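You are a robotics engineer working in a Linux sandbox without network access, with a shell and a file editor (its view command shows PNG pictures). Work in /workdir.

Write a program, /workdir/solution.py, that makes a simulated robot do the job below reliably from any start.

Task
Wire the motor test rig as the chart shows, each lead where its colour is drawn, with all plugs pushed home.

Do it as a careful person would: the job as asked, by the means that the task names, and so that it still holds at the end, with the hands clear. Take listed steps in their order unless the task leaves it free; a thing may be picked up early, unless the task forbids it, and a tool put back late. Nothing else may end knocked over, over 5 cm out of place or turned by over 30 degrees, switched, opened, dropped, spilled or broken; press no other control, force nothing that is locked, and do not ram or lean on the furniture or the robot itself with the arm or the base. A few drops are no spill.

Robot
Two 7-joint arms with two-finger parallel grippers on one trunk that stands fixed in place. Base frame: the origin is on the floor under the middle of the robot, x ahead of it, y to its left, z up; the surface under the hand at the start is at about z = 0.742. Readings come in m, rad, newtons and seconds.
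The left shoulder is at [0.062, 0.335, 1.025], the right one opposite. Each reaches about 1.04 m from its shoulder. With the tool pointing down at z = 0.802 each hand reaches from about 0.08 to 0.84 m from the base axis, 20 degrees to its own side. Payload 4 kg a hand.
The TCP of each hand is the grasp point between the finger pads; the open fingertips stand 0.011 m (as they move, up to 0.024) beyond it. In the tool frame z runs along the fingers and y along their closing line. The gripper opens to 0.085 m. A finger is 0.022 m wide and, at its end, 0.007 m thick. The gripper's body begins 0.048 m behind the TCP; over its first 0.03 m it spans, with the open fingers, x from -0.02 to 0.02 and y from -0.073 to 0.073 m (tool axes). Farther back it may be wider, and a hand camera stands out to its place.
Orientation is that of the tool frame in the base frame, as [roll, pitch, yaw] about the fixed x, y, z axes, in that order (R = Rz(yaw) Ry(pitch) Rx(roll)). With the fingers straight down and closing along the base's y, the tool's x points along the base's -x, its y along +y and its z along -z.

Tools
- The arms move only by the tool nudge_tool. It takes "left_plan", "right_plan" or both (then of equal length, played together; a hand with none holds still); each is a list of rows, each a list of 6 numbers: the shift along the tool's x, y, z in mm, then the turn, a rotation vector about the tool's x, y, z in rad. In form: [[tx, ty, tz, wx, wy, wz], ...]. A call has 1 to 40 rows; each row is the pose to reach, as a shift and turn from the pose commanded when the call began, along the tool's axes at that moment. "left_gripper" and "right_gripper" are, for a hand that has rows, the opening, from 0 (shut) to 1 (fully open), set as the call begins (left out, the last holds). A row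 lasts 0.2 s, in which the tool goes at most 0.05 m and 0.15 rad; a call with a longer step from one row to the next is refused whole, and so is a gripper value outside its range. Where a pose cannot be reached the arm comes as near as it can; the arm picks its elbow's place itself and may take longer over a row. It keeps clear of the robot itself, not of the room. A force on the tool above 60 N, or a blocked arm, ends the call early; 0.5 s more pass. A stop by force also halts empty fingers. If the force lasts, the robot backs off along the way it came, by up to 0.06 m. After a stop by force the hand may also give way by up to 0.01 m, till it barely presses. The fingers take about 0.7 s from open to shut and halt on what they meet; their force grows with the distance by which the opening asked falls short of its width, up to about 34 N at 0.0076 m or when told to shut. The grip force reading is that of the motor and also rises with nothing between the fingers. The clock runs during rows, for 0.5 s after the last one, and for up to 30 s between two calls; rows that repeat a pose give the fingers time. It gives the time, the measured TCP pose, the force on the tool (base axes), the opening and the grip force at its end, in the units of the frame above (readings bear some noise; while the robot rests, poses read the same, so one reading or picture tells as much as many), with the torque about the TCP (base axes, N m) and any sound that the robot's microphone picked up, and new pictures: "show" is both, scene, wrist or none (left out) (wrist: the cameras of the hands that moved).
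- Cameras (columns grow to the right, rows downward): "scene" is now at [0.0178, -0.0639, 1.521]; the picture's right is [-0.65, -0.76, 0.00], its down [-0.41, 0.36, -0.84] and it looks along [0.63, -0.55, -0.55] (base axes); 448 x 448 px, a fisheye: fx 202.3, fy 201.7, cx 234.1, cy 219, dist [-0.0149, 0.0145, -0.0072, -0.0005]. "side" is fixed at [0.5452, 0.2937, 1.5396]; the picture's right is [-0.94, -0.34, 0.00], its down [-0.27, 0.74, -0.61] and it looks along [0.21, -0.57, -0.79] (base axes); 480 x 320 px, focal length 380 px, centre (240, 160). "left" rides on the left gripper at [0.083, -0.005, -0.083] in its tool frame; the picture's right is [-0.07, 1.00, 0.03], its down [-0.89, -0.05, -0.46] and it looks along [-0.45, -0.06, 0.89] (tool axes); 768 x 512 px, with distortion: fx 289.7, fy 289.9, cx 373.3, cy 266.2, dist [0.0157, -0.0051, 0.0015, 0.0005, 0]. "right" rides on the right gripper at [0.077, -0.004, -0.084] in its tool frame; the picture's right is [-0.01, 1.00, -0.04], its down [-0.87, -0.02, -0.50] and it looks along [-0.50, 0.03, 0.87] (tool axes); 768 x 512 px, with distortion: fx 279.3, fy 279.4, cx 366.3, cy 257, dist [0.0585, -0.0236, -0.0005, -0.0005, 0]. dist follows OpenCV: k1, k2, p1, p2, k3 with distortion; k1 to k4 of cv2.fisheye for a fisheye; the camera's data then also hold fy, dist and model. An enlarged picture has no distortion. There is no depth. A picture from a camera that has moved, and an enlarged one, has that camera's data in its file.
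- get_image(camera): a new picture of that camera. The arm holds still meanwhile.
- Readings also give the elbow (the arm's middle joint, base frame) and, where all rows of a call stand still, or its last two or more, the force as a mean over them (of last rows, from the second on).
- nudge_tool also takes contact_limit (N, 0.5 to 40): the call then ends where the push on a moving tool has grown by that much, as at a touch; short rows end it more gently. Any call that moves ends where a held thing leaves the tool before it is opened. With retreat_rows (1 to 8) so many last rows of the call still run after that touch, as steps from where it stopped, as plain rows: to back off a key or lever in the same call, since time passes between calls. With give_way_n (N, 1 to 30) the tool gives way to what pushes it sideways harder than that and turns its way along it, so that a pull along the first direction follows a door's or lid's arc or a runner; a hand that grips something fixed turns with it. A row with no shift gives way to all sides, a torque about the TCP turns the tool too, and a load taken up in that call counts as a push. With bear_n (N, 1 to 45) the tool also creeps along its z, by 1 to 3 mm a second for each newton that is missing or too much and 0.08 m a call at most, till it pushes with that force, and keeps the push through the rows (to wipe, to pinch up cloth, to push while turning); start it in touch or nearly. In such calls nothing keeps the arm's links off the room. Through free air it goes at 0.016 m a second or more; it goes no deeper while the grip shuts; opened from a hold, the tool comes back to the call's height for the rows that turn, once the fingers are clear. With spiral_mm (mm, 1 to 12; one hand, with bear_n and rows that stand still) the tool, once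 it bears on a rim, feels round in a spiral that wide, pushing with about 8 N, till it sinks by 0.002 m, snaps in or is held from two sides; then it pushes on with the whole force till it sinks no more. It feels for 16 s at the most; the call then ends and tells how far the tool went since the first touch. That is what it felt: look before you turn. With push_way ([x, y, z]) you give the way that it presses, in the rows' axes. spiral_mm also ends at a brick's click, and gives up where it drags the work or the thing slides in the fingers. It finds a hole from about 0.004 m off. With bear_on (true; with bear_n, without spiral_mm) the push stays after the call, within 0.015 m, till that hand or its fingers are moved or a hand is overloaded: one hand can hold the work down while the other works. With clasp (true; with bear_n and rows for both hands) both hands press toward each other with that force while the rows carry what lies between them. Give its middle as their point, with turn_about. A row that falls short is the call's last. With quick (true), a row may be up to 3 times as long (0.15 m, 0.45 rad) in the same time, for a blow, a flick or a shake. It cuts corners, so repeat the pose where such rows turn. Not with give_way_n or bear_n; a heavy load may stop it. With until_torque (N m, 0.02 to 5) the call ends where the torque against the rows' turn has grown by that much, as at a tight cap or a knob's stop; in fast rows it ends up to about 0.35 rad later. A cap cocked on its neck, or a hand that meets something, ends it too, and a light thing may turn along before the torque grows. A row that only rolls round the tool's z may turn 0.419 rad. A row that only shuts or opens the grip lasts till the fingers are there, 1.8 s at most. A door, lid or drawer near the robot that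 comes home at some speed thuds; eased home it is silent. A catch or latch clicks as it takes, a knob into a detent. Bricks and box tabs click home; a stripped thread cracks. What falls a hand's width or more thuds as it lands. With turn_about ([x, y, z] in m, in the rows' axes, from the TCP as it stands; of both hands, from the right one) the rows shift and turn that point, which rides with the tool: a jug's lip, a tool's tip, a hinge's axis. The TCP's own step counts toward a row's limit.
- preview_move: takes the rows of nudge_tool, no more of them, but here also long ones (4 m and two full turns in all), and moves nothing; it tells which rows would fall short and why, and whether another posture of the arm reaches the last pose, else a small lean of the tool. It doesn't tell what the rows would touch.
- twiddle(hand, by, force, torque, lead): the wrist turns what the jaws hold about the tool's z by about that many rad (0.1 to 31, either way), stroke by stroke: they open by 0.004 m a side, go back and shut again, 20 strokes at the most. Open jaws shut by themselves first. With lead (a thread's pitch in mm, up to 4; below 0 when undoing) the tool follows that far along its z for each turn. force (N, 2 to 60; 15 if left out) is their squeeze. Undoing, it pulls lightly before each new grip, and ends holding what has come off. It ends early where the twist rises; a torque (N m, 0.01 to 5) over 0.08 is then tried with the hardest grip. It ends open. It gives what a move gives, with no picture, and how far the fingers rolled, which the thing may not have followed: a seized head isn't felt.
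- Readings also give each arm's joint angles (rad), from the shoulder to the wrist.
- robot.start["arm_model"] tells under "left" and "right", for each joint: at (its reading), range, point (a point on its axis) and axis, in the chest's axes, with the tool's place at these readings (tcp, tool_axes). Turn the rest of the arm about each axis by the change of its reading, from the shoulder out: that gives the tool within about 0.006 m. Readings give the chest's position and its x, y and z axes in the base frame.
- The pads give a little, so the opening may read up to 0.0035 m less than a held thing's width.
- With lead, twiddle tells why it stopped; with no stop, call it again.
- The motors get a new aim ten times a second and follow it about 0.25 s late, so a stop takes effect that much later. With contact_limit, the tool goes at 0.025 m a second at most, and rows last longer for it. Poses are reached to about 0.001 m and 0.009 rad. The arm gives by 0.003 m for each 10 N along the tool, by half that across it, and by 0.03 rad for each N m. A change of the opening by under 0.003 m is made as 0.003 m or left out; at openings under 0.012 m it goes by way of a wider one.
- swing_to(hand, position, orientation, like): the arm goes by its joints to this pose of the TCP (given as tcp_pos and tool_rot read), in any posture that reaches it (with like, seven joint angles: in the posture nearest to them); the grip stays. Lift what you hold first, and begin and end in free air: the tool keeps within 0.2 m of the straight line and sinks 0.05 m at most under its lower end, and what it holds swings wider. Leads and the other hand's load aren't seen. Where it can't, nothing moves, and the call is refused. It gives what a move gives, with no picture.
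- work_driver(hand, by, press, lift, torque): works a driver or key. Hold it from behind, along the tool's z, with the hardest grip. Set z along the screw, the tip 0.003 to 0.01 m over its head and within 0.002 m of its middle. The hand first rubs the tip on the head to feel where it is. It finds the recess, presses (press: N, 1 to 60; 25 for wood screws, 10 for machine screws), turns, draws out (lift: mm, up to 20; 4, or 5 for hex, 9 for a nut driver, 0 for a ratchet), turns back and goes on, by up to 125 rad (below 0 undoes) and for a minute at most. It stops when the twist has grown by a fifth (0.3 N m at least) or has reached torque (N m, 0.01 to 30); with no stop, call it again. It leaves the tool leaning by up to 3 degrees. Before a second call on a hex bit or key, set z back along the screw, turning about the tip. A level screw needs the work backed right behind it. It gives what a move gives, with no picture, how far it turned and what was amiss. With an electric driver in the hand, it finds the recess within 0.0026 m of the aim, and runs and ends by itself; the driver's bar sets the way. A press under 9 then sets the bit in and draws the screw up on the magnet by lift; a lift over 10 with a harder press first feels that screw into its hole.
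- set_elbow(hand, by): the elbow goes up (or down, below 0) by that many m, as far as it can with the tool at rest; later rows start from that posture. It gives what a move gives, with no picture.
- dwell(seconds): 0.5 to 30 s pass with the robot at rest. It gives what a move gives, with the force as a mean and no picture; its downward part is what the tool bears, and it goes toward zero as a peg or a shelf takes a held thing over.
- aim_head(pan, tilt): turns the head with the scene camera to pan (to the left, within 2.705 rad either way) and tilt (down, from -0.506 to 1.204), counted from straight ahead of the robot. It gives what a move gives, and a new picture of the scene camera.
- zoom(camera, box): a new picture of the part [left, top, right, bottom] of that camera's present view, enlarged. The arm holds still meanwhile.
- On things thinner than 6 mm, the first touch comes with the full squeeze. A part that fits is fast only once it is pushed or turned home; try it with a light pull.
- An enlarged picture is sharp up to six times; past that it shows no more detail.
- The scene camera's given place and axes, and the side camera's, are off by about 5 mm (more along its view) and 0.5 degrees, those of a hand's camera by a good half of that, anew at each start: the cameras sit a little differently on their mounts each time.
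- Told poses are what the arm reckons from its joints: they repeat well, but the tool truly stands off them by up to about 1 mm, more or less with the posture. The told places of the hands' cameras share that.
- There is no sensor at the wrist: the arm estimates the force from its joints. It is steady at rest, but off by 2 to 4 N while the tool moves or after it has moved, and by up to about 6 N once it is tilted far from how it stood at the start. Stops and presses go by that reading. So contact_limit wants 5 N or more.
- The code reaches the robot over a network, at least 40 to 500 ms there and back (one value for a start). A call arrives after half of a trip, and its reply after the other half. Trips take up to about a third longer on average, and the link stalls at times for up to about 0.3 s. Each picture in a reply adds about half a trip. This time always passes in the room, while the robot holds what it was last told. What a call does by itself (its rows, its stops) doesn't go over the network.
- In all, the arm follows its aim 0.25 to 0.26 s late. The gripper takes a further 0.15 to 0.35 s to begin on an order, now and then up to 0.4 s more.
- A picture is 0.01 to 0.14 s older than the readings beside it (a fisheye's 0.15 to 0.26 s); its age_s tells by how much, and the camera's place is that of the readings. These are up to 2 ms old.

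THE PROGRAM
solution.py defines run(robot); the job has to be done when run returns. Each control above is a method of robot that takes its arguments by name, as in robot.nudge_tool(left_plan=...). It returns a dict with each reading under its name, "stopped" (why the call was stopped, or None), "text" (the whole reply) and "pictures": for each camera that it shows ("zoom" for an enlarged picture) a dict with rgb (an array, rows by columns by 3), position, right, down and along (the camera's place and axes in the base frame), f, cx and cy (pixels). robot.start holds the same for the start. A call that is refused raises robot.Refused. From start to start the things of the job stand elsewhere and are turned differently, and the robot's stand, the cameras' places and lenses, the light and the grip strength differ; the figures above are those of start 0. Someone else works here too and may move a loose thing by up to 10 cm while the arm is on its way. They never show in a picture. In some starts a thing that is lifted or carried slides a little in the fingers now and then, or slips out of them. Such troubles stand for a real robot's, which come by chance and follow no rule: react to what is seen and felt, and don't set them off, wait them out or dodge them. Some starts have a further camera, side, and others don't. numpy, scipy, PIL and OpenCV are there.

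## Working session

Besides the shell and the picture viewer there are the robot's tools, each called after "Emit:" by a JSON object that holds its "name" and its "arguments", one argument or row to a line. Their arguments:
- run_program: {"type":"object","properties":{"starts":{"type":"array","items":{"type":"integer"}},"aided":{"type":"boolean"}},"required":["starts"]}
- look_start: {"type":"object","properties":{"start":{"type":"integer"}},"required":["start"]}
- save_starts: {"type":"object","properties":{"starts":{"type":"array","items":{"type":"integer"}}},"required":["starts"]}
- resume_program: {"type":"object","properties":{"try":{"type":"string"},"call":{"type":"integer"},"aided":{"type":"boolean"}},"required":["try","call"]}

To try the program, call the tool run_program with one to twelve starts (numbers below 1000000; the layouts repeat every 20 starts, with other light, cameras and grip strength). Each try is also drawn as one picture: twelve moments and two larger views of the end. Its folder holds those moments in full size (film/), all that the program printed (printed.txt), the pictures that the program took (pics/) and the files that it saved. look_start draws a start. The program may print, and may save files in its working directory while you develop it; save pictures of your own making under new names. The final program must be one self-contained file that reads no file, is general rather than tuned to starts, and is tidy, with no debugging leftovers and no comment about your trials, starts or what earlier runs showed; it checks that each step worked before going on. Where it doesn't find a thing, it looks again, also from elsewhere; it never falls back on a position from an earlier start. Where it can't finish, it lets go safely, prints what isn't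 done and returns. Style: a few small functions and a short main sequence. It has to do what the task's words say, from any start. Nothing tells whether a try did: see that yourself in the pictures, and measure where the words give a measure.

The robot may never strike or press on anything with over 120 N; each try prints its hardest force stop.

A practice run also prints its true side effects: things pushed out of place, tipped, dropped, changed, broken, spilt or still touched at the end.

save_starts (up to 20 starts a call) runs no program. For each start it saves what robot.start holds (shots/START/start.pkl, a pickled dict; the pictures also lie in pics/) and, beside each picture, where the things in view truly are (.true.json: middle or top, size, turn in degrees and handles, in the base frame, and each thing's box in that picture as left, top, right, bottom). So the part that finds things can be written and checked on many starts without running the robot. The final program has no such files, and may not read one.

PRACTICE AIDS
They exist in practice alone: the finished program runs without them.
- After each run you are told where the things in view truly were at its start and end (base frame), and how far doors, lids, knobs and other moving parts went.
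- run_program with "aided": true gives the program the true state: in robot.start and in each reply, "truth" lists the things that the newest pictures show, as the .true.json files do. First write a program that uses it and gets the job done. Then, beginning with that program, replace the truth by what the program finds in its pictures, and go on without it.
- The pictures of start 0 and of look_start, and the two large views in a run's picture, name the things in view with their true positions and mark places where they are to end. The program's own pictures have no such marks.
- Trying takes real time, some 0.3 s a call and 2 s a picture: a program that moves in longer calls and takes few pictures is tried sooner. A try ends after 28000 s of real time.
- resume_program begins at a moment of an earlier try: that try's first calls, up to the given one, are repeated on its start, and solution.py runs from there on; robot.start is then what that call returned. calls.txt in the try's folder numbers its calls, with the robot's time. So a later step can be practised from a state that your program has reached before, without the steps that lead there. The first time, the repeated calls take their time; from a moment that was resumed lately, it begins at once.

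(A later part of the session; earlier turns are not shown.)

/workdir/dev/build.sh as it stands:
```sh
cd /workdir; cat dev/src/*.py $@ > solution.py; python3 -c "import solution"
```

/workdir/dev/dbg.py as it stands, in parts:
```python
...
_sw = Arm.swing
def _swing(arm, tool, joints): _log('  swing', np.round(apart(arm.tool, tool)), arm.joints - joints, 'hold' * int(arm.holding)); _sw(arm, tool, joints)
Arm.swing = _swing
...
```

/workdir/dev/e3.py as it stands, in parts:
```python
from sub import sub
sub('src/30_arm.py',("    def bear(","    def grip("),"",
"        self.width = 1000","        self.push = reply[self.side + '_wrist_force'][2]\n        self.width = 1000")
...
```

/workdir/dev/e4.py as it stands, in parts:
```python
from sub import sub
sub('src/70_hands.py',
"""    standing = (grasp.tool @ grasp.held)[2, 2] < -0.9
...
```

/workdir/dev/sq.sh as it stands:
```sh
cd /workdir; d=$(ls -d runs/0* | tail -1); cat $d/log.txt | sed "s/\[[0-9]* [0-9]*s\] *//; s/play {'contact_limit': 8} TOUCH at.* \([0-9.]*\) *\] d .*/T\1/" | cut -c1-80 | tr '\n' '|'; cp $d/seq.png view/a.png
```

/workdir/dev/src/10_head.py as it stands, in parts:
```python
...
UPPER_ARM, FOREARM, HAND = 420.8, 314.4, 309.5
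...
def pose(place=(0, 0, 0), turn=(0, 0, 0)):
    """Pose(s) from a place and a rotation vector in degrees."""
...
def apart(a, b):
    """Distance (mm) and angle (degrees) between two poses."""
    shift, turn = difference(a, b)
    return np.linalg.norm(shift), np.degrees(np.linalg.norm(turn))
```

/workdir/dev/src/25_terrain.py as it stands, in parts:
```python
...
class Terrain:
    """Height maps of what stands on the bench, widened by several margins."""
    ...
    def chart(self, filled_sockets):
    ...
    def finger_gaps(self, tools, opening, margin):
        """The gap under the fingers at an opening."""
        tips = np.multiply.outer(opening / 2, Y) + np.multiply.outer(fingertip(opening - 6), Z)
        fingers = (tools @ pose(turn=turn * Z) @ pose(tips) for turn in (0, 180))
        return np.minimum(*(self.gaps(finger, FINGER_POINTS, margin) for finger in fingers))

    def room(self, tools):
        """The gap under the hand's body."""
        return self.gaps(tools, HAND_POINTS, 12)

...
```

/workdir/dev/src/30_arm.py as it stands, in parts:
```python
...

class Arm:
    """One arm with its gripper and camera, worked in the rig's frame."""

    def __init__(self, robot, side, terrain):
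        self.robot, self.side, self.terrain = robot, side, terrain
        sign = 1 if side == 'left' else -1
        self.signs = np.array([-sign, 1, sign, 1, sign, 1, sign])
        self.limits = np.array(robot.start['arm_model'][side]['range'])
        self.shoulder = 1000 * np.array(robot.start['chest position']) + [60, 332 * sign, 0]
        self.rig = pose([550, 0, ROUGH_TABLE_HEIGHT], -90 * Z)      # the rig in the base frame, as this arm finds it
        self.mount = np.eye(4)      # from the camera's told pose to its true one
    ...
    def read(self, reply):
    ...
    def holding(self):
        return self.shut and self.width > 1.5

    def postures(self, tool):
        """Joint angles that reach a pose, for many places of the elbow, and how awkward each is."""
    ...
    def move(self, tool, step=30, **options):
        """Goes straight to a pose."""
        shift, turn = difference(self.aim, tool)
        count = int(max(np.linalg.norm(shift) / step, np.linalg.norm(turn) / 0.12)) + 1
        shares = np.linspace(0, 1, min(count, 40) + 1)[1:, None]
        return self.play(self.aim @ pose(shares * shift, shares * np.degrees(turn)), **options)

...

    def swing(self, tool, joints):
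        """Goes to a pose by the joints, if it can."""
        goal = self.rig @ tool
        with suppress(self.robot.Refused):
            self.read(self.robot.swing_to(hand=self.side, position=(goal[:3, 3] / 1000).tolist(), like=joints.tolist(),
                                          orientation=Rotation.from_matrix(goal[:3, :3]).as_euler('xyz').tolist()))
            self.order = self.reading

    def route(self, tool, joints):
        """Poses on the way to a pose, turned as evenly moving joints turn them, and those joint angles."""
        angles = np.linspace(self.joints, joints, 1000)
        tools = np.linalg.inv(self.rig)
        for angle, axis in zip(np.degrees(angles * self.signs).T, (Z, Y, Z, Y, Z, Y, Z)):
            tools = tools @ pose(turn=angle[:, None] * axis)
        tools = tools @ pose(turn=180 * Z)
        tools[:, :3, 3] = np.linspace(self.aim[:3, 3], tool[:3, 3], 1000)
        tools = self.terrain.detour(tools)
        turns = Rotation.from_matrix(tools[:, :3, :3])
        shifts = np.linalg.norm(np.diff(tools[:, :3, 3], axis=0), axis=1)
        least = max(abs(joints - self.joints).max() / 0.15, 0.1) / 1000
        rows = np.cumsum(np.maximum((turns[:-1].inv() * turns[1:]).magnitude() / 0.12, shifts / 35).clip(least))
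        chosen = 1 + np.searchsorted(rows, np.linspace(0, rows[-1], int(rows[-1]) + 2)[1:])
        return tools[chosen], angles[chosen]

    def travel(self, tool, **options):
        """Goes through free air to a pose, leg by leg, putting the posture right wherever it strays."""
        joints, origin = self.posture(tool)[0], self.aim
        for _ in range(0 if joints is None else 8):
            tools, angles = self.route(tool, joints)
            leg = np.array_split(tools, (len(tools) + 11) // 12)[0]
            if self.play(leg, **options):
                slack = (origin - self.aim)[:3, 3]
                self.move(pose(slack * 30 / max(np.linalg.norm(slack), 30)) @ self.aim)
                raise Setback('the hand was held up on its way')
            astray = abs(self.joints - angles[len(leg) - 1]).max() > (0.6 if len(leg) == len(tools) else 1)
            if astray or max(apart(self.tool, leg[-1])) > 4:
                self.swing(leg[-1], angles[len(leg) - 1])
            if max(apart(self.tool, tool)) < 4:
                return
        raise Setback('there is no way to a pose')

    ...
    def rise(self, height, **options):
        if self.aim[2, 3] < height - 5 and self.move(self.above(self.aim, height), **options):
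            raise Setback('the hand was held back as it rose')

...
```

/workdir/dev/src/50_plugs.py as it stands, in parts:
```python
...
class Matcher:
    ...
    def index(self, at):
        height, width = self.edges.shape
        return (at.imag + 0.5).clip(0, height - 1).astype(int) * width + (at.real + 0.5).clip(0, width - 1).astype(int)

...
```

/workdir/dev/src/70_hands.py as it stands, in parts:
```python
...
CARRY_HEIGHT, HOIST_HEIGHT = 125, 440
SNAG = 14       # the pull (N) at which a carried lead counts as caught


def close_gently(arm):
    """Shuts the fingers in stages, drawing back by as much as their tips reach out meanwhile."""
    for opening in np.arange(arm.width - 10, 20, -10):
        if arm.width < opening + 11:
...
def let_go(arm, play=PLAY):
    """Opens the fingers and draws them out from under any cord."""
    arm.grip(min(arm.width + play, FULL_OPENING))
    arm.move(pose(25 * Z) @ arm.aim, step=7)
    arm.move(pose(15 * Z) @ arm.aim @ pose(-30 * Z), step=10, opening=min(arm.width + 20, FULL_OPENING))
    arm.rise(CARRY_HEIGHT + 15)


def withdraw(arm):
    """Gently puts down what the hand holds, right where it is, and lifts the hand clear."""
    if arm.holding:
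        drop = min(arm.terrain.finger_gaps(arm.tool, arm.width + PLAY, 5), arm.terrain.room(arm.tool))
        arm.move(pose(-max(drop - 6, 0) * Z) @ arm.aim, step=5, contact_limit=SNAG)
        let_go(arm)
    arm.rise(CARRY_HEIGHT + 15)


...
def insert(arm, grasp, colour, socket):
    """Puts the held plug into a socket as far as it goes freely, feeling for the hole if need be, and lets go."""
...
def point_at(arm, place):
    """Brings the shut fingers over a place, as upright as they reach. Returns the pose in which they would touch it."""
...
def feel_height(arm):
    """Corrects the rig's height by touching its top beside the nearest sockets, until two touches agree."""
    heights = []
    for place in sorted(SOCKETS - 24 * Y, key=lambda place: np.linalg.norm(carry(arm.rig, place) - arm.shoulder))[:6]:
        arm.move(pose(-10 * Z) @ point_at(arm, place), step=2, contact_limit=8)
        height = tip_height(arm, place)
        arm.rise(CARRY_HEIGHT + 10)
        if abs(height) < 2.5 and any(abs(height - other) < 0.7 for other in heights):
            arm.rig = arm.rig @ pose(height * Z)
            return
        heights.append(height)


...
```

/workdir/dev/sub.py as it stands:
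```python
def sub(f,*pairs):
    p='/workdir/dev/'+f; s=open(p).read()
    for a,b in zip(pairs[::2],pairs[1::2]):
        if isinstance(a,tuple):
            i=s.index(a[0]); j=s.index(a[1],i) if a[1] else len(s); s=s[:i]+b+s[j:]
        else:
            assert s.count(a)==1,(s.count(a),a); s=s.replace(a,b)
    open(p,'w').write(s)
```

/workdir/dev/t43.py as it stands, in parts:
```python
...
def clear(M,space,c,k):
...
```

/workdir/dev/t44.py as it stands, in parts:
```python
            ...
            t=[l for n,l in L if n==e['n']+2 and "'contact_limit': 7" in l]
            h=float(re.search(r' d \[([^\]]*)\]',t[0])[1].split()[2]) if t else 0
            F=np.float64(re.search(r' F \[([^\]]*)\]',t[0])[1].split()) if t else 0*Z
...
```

View /workdir/view/a.png

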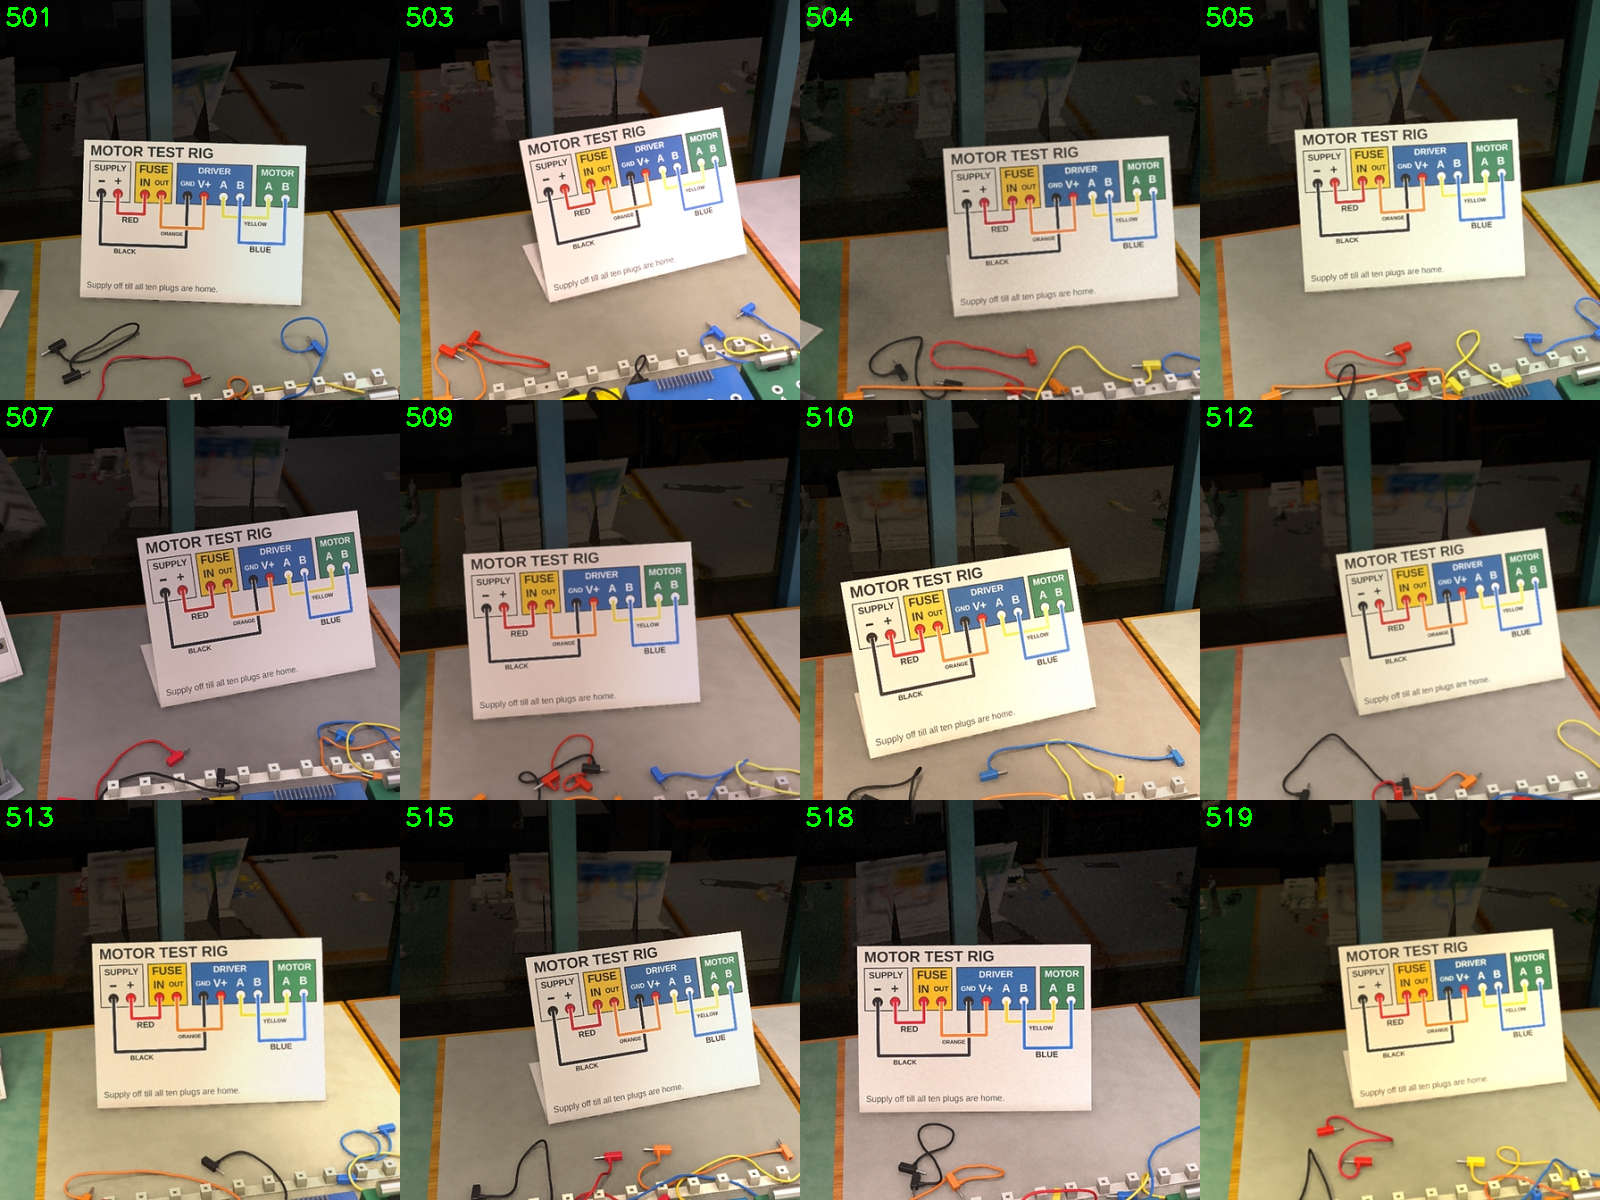

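```bash
cd /workdir/dev; cat > /tmp/e.py <<'EOF'
import sys; sys.path.insert(0,'/workdir/dev')
from sub import sub
sub('src/30_arm.py',
"self.shut and self.width > 1.5","self.shut and self.width > 0.6",
("    def swing(self, tool, joints):","        with suppress(self.robot.Refused):"),
'''    def reached_by(self, angles):
        """The poses of the tool at rows of joint angles."""
        tools, lengths = np.linalg.inv(self.rig) @ pose(self.shoulder), (0, 0, UPPER_ARM, 0, FOREARM, 0, HAND)
        for angle, axis, length in zip(np.degrees(angles * self.signs).T, (Z, Y, Z, Y, Z, Y, Z), lengths):
            tools = tools @ pose(length * Z, angle[:, None] * axis)
        return tools @ pose(turn=180 * Z)

    def swing(self, tool, joints):
        """Goes to a pose by the joints if it can; to one above it if the hand would dip too low on the way."""
        way = self.reached_by(np.linspace(self.joints, joints, 20))
        lack = 20 - min(self.terrain.room(way).min(), self.terrain.finger_gaps(way, self.width, 12).min())
        if lack > 5:
            lift = pose(min(lack, 70) * Z)
            self.move(lift @ self.aim, contact_limit=SNAG)
            tool = lift @ tool
        goal = self.rig @ tool
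''',
("        tools = np.linalg.inv(self.rig)\n        for angle, axis in zip","        tools[:, :3, 3] = np.linspace(self.aim"),
"        tools = self.reached_by(angles)\n")
sub('src/70_hands.py',
'''    """Gently puts down what the hand holds, right where it is, and lifts the hand clear."""''',
'''    """Gently puts down what the hand holds, right where it is, and lifts the open hand clear."""''',
'''step=5, contact_limit=SNAG)
        let_go(arm)
    arm.rise(CARRY_HEIGHT + 15)''','''step=5, contact_limit=SNAG)
    if arm.shut:        # even empty fingers may have shut round a cord
        let_go(arm)
    arm.rise(CARRY_HEIGHT + 15)''',
'''SNAG = 14       # the pull (N) at which a carried lead counts as caught
''','')
sub('src/30_arm.py','''arms

class Arm:''','''arms

SNAG = 14       # the pull (N) at which a carried lead counts as caught


class Arm:''')
EOF
python3 /tmp/e.py; cat src/*.py > /tmp/sol2.py; cat > t52.py <<'EOF'
import sys,pickle,re,glob,numpy as np; sys.path.insert(0,'/tmp')
from sol2 import *
np.set_printoptions(precision=1,suppress=True,linewidth=200)
def events(f):
    f=open(f,'rb')
    while True:
        try: yield pickle.load(f)
        except EOFError: return
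class R: pass
for st,n in ((500,680),(514,997)):
    d=f'/workdir/runs/038_start{st}'
    r=R(); r.start=pickle.load(open(f'/workdir/shots/{st%20}/start.pkl','rb'))
    T=Terrain(); arm=Arm(r,'right',T)
    print('fk check',apart(arm.reached_by(arm.joints[None])[0],arm.tool))
    for e in events(d+'/ev.pkl'):
        if e['n']>n: break
        if e['kind']=='cal' and e['side']=='right': arm.rig=e['rig']
        if e['kind']=='inspect': T.chart(e['filled']); fl=e['filled']
    L=open(d+'/log.txt').read().split('\n'); i=[k for k,l in enumerate(L) if l.startswith(f'[{n} ') and 'swing' in l][0]
    dj=np.float32(re.findall(r'\[([^\]]*)\]',L[i])[2].split()); tool=np.r_[eval(L[i+1][L[i+1].index('[['):]),[[0,0,0,1]]]
    J,c=arm.postures(tool)
    ms=[apart(arm.reached_by((j+dj)[None])[0],tool)[0] for j in J]; j=J[np.argmin(ms)]
    way=arm.reached_by(np.linspace(j+dj,j,11))
    print(st,fl,'miss',min(ms),j); print(way[:,:3,3].T); print(T.room(way),T.finger_gaps(way,58,12))
EOF
python3 t52.py
```

```text
fk check (np.float64(11.78866932282852), np.float64(0.06079865838449837))
500 {0, 1, 2, 4, 5, 6, 8} miss 50.81428964542083 [-0.6  0.7 -0.7  2.2  2.4  0.6 -2.1]
[[ 195.4  180.1  167.   158.3  154.4  154.5  156.8  159.3  159.9  157.6  152. ]
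 [  42.1   -2.   -43.   -75.8  -96.9 -103.8  -95.8  -73.4  -39.     3.5   48.7]
 [  80.1   31.3   -0.6  -19.   -27.2  -27.7  -21.5   -7.7   16.1   53.   105.7]]
[44.9 28.  26.  14.8 28.3 25.8 33.1 27.2 38.9 41.8 64.9] [-12.3 -33.5 -64.  -41.5 -49.5 -50.5 -45.3 -32.7 -50.  -36.9  19.8]
fk check (np.float64(8.217268162027661), np.float64(0.20010165892275014))
514 {0, 3, 4, 5, 6, 7, 8} miss 30.394107693623646 [-0.2  0.6 -0.3  2.2  2.6  0.5 -2.6]
[[-37.5 -27.9 -16.7  -3.9   9.5  21.6  30.4  33.4  28.6  15.1  -7.3]
 [ 44.6   4.8 -32.1 -61.2 -79.  -83.7 -75.1 -54.4 -24.4  11.1  47.2]
 [112.9  66.3  34.9  16.1   7.3   6.   11.1  22.8  42.1  70.8 110.6]]
[75.3 59.4 59.4 49.7 41.2 37.8 44.1 54.2 57.4 57.  69.8] [ 39.2 -27.8 -48.8 -41.1 -18.6 -20.9 -16.8 -40.9 -52.  -25.9  35.8]
```

```bash
cd /workdir/dev; cat > /tmp/e.py <<'EOF'
import sys; sys.path.insert(0,'/workdir/dev')
from sub import sub
sub('src/30_arm.py',
("    def swing(self, tool, joints):","    def route("),
'''    def swing(self, tool, joints):
        """Goes to a pose by the joints. Tells whether it could."""
        goal = self.rig @ tool
        with suppress(self.robot.Refused):
            self.read(self.robot.swing_to(hand=self.side, position=(goal[:3, 3] / 1000).tolist(), like=joints.tolist(),
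                                          orientation=Rotation.from_matrix(goal[:3, :3]).as_euler('xyz').tolist()))
            self.order = self.reading
            return True
        return False

    def take_posture(self, tool, joints):
        """Swings into a posture if it can, higher up where the hand would dip too low on the way."""
        start, way = self.aim, self.reached_by(np.linspace(self.joints, joints, 20))
        gap = min(self.terrain.room(way).min(), self.terrain.finger_gaps(way, self.width, 12).min())
        lift = pose(min(25 - gap, 70) * Z)
        if gap > 10:
            self.swing(tool, joints)
        elif not self.move(lift @ start, contact_limit=SNAG) and self.swing(lift @ tool, joints):
            self.move(tool)
        else:
            self.move(start)

''',
"                self.swing(leg[-1], angles","                self.take_posture(leg[-1], angles")
sub('src/70_hands.py',"point_at(arm, place), step=2, contact_limit=8)","point_at(arm, place), step=1, contact_limit=8)")
sub('dbg.py',"'hold' * int(arm.holding)); _sw(arm, tool, joints)","'hold' * int(arm.holding), 'z', round(tool[2, 3]), 'lift', round(tool[2, 3] - _S['z'])); return _sw(arm, tool, joints)\n_tp = Arm.take_posture\nArm.take_posture = lambda arm, tool, joints: (_S.update(z=tool[2, 3]), _tp(arm, tool, joints))")
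EOF
python3 /tmp/e.py; awk 'length>120' src/*.py; diff <(cat old/src037/*.py) <(cat src/*.py) | grep -c '^[<>]'; sed -n '/def route/,/def inward/p' src/30_arm.py; for s in 506 508 515 516 517; do grep -h -B2 -A3 "left the tool" ../runs/038_start$s/log.txt | sed 's/  */ /g' | cut -c1-130 | head -14; done
```

```text
41
    def route(self, tool, joints):
        """Poses on the way to a pose, turned as evenly moving joints turn them, and those joint angles."""
        angles = np.linspace(self.joints, joints, 1000)
        tools = self.reached_by(angles)
        tools[:, :3, 3] = np.linspace(self.aim[:3, 3], tool[:3, 3], 1000)
        tools = self.terrain.detour(tools)
        turns = Rotation.from_matrix(tools[:, :3, :3])
        shifts = np.linalg.norm(np.diff(tools[:, :3, 3], axis=0), axis=1)
        least = max(abs(joints - self.joints).max() / 0.15, 0.1) / 1000
        rows = np.cumsum(np.maximum((turns[:-1].inv() * turns[1:]).magnitude() / 0.12, shifts / 35).clip(least))
        chosen = 1 + np.searchsorted(rows, np.linspace(0, rows[-1], int(rows[-1]) + 2)[1:])
        return tools[chosen], angles[chosen]

    def travel(self, tool, **options):
        """Goes through free air to a pose, leg by leg, putting the posture right wherever it strays."""
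        joints, origin = self.posture(tool)[0], self.aim
        for _ in range(0 if joints is None else 8):
            tools, angles = self.route(tool, joints)
            leg = np.array_split(tools, (len(tools) + 11) // 12)[0]
            if self.play(leg, **options):
                slack = (origin - self.aim)[:3, 3]
                self.move(pose(slack * 30 / max(np.linalg.norm(slack), 30)) @ self.aim)
                raise Setback('the hand was held up on its way')
            astray = abs(self.joints - angles[len(leg) - 1]).max() > (0.6 if len(leg) == len(tools) else 1)
            if astray or max(apart(self.tool, leg[-1])) > 4:
                self.take_posture(leg[-1], angles[len(leg) - 1])
            if max(apart(self.tool, tool)) < 4:
                return
        raise Setback('there is no way to a pose')

    def inward(self, place):
[744 1723s] INSPECT right yellow 1.09 at [144.5 138.3 7.6] pin [ 0.2 1. -0.1] sl [-1. 0.2 -0. ] moved 1
[744 1723s] plan 8.7 grasp 4.5 o17 sq1 slant 51.8 z [ 0.1 0.5 -0.9] socket 8 [0.9 0.5]
[752 1740s] play {'contact_limit': 14} the held thing left the tool at [142.2 127.4 56.7] d [ 0.8 -0. -1.4] F [ 0.4 -0.7 -1.4] w 0
[752 1740s] picked w 0.0 miss [-3.9 0. 0.7] F [-0.7 -0.4 -1.4]
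[753 1744s] SETBACK the plug has slipped < wire try_plug attempt advance insert see_in_hand
[754 1745s] left [145. 135.3 8.6]
[116 243s] INSPECT right red 1.19 at [151.6 86.6 6.2] pin [-1. 0. 0.] sl [-0. -1. 0.] moved 1
[116 243s] plan 8.8 grasp 2.9 o40 sq0 slant -12.3 z [-0.2 0.1 -1. ] socket None None
[127 271s] play {} the held thing left the tool at [158.1 88.3 35. ] d [ 1.2 -0.5 3.5] F [ 2.3 -1.4 3.5] w 0.0
[131 276s] SETBACK the fingers missed the plug < wire_all wire try_plug attempt advance pick
[139 287s] scan [152. 87. 6.] red 1.30 | blue 0.94 | red 0.12 | black 0.07
[139 287s] INSPECT right red 1.30 at [143.2 99.4 5.2] pin [-1. -0.2 -0. ] sl [ 0.2 -1. 0. ] moved 15
--
[722 1419s] play {'contact_limit': 14} OUT at [237.2 8.3 139.5] d [ 3.4 -82.8 29.8] F [ 0.9 2.4 -2.5] w 13.2
[722 1419s] swing [88. 50.] [-0.4 0.3 -1. -0.4 0.4 -0.6 -0.7] hold
[723 1419s] STOPPED swing_to stopped (right hand): the held thing left the tool; the commanded pose is now the measured one [[-0.2
[724 1426s] SETBACK the plug has left the fingers < try_plug attempt advance put_aside lay_down
[725 1427s] left [238.7 170.4 10. ]
[726 1431s] swing [2. 0.] [-0.3 -0.1 -0.3 1. -1.3 -0.4 1.7] 
[563 1245s] plan 6.3 grasp 2.0 o57 sq0 slant 171.7 z [ 0.4 0.3 -0.8] socket None None
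[567 1256s] swing [1. 0.] [ 0.3 0.1 0.6 0. -0.6 -0. 0.4] 
[575 1268s] play {} the held thing left the tool at [-123.3 145. 32.9] d [ 2. -1.1 3.3] F [ 3. -0.6 1.4] w 35.2
[578 1273s] play {'contact_limit': 14} the held thing left the tool at [-123.3 145.1 41.1] d [ -0. 0.1 -13.8] F [ 0.3 0.8 -0.9] w 
[578 1273s] picked w 0.0 miss [-1.4 0. 13.5] F [ 0.7 -0.5 -0.9]
[580 1278s] left [-103.8 148.5 10.1]
[586 1290s] scan [-104. 148. 10.] red 1.03
[154 314s] plan 7.2 grasp 1.7 o56 sq0 slant 86.1 z [-0.1 0. -1. ] socket None None
[167 338s] picked w 47.9 miss [0.1 0. 1.7] F [-0.6 1. 0.5]
[171 358s] play {'contact_limit': 8} the held thing left the tool at [ 44.5 178.2 34.4] d [ 0.5 -0.1 7.4] F [-2.7 -0.5 4.1] w 13.6
[175 363s] laid [ 58.5 178.9 16.1] pin [-0.6 0.8 0. ]
[175 363s] left [ 58.5 178.9 16.1]
[181 373s] scan [ 58. 179. 16.] blue 1.08
--
[232 481s] INSPECT right orange 1.21 at [-251.6 237.8 6. ] pin [-1. 0.1 0. ] sl [-0.1 -1. 0. ] moved 1
[232 481s] plan 7.6 grasp 1.7 o57 sq0 slant 176.8 z [ 0.2 0.6 -0.8] socket None None
[245 507s] play {} the held thing left the tool at [-262.3 231.6 30.7] d [1. 0.7 0.7] F [ 0.7 0.7 -0.5] w 37.4
[248 511s] picked w 30.4 miss [1.1 0. 4.4] F [-1.8 -1.8 1.5]
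[255 530s] laid [-111.6 199.5 8. ] pin [-0.9 0.5 -0.1]
[255 530s] left [-111.6 199.5 8. ]
--
[220 473s] INSPECT right black 0.84 at [-247.5 131.8 8. ] pin [-0.6 0.8 -0.1] sl [-0.8 -0.6 -0.2] moved 1
[220 473s] plan 5.0 grasp 2.9 o20 sq1 slant -52.2 z [-0.1 0.6 -0.8] socket 0 [0.2 1. ]
[228 493s] play {} the held thing left the tool at [-246.4 118.1 34.3] d [ 0.6 -0.3 0.4] F [-0.2 0.3 -1.3] w 0.0
[232 499s] SETBACK the fingers missed the plug < wire_all wire try_plug attempt advance pick
[234 505s] swing [1. 0.] [ 0.4 0.1 0.8 0. -0.5 0.3 0.3] 
[240 515s] scan [-247. 132. 8.] black 0.81 | black 0.63
```

```bash
cd /workdir; mkdir -p dev/old/src039; cp dev/src/*.py dev/old/src039/; sh dev/build.sh dev/dbg.py
```

```text
(no output)
```

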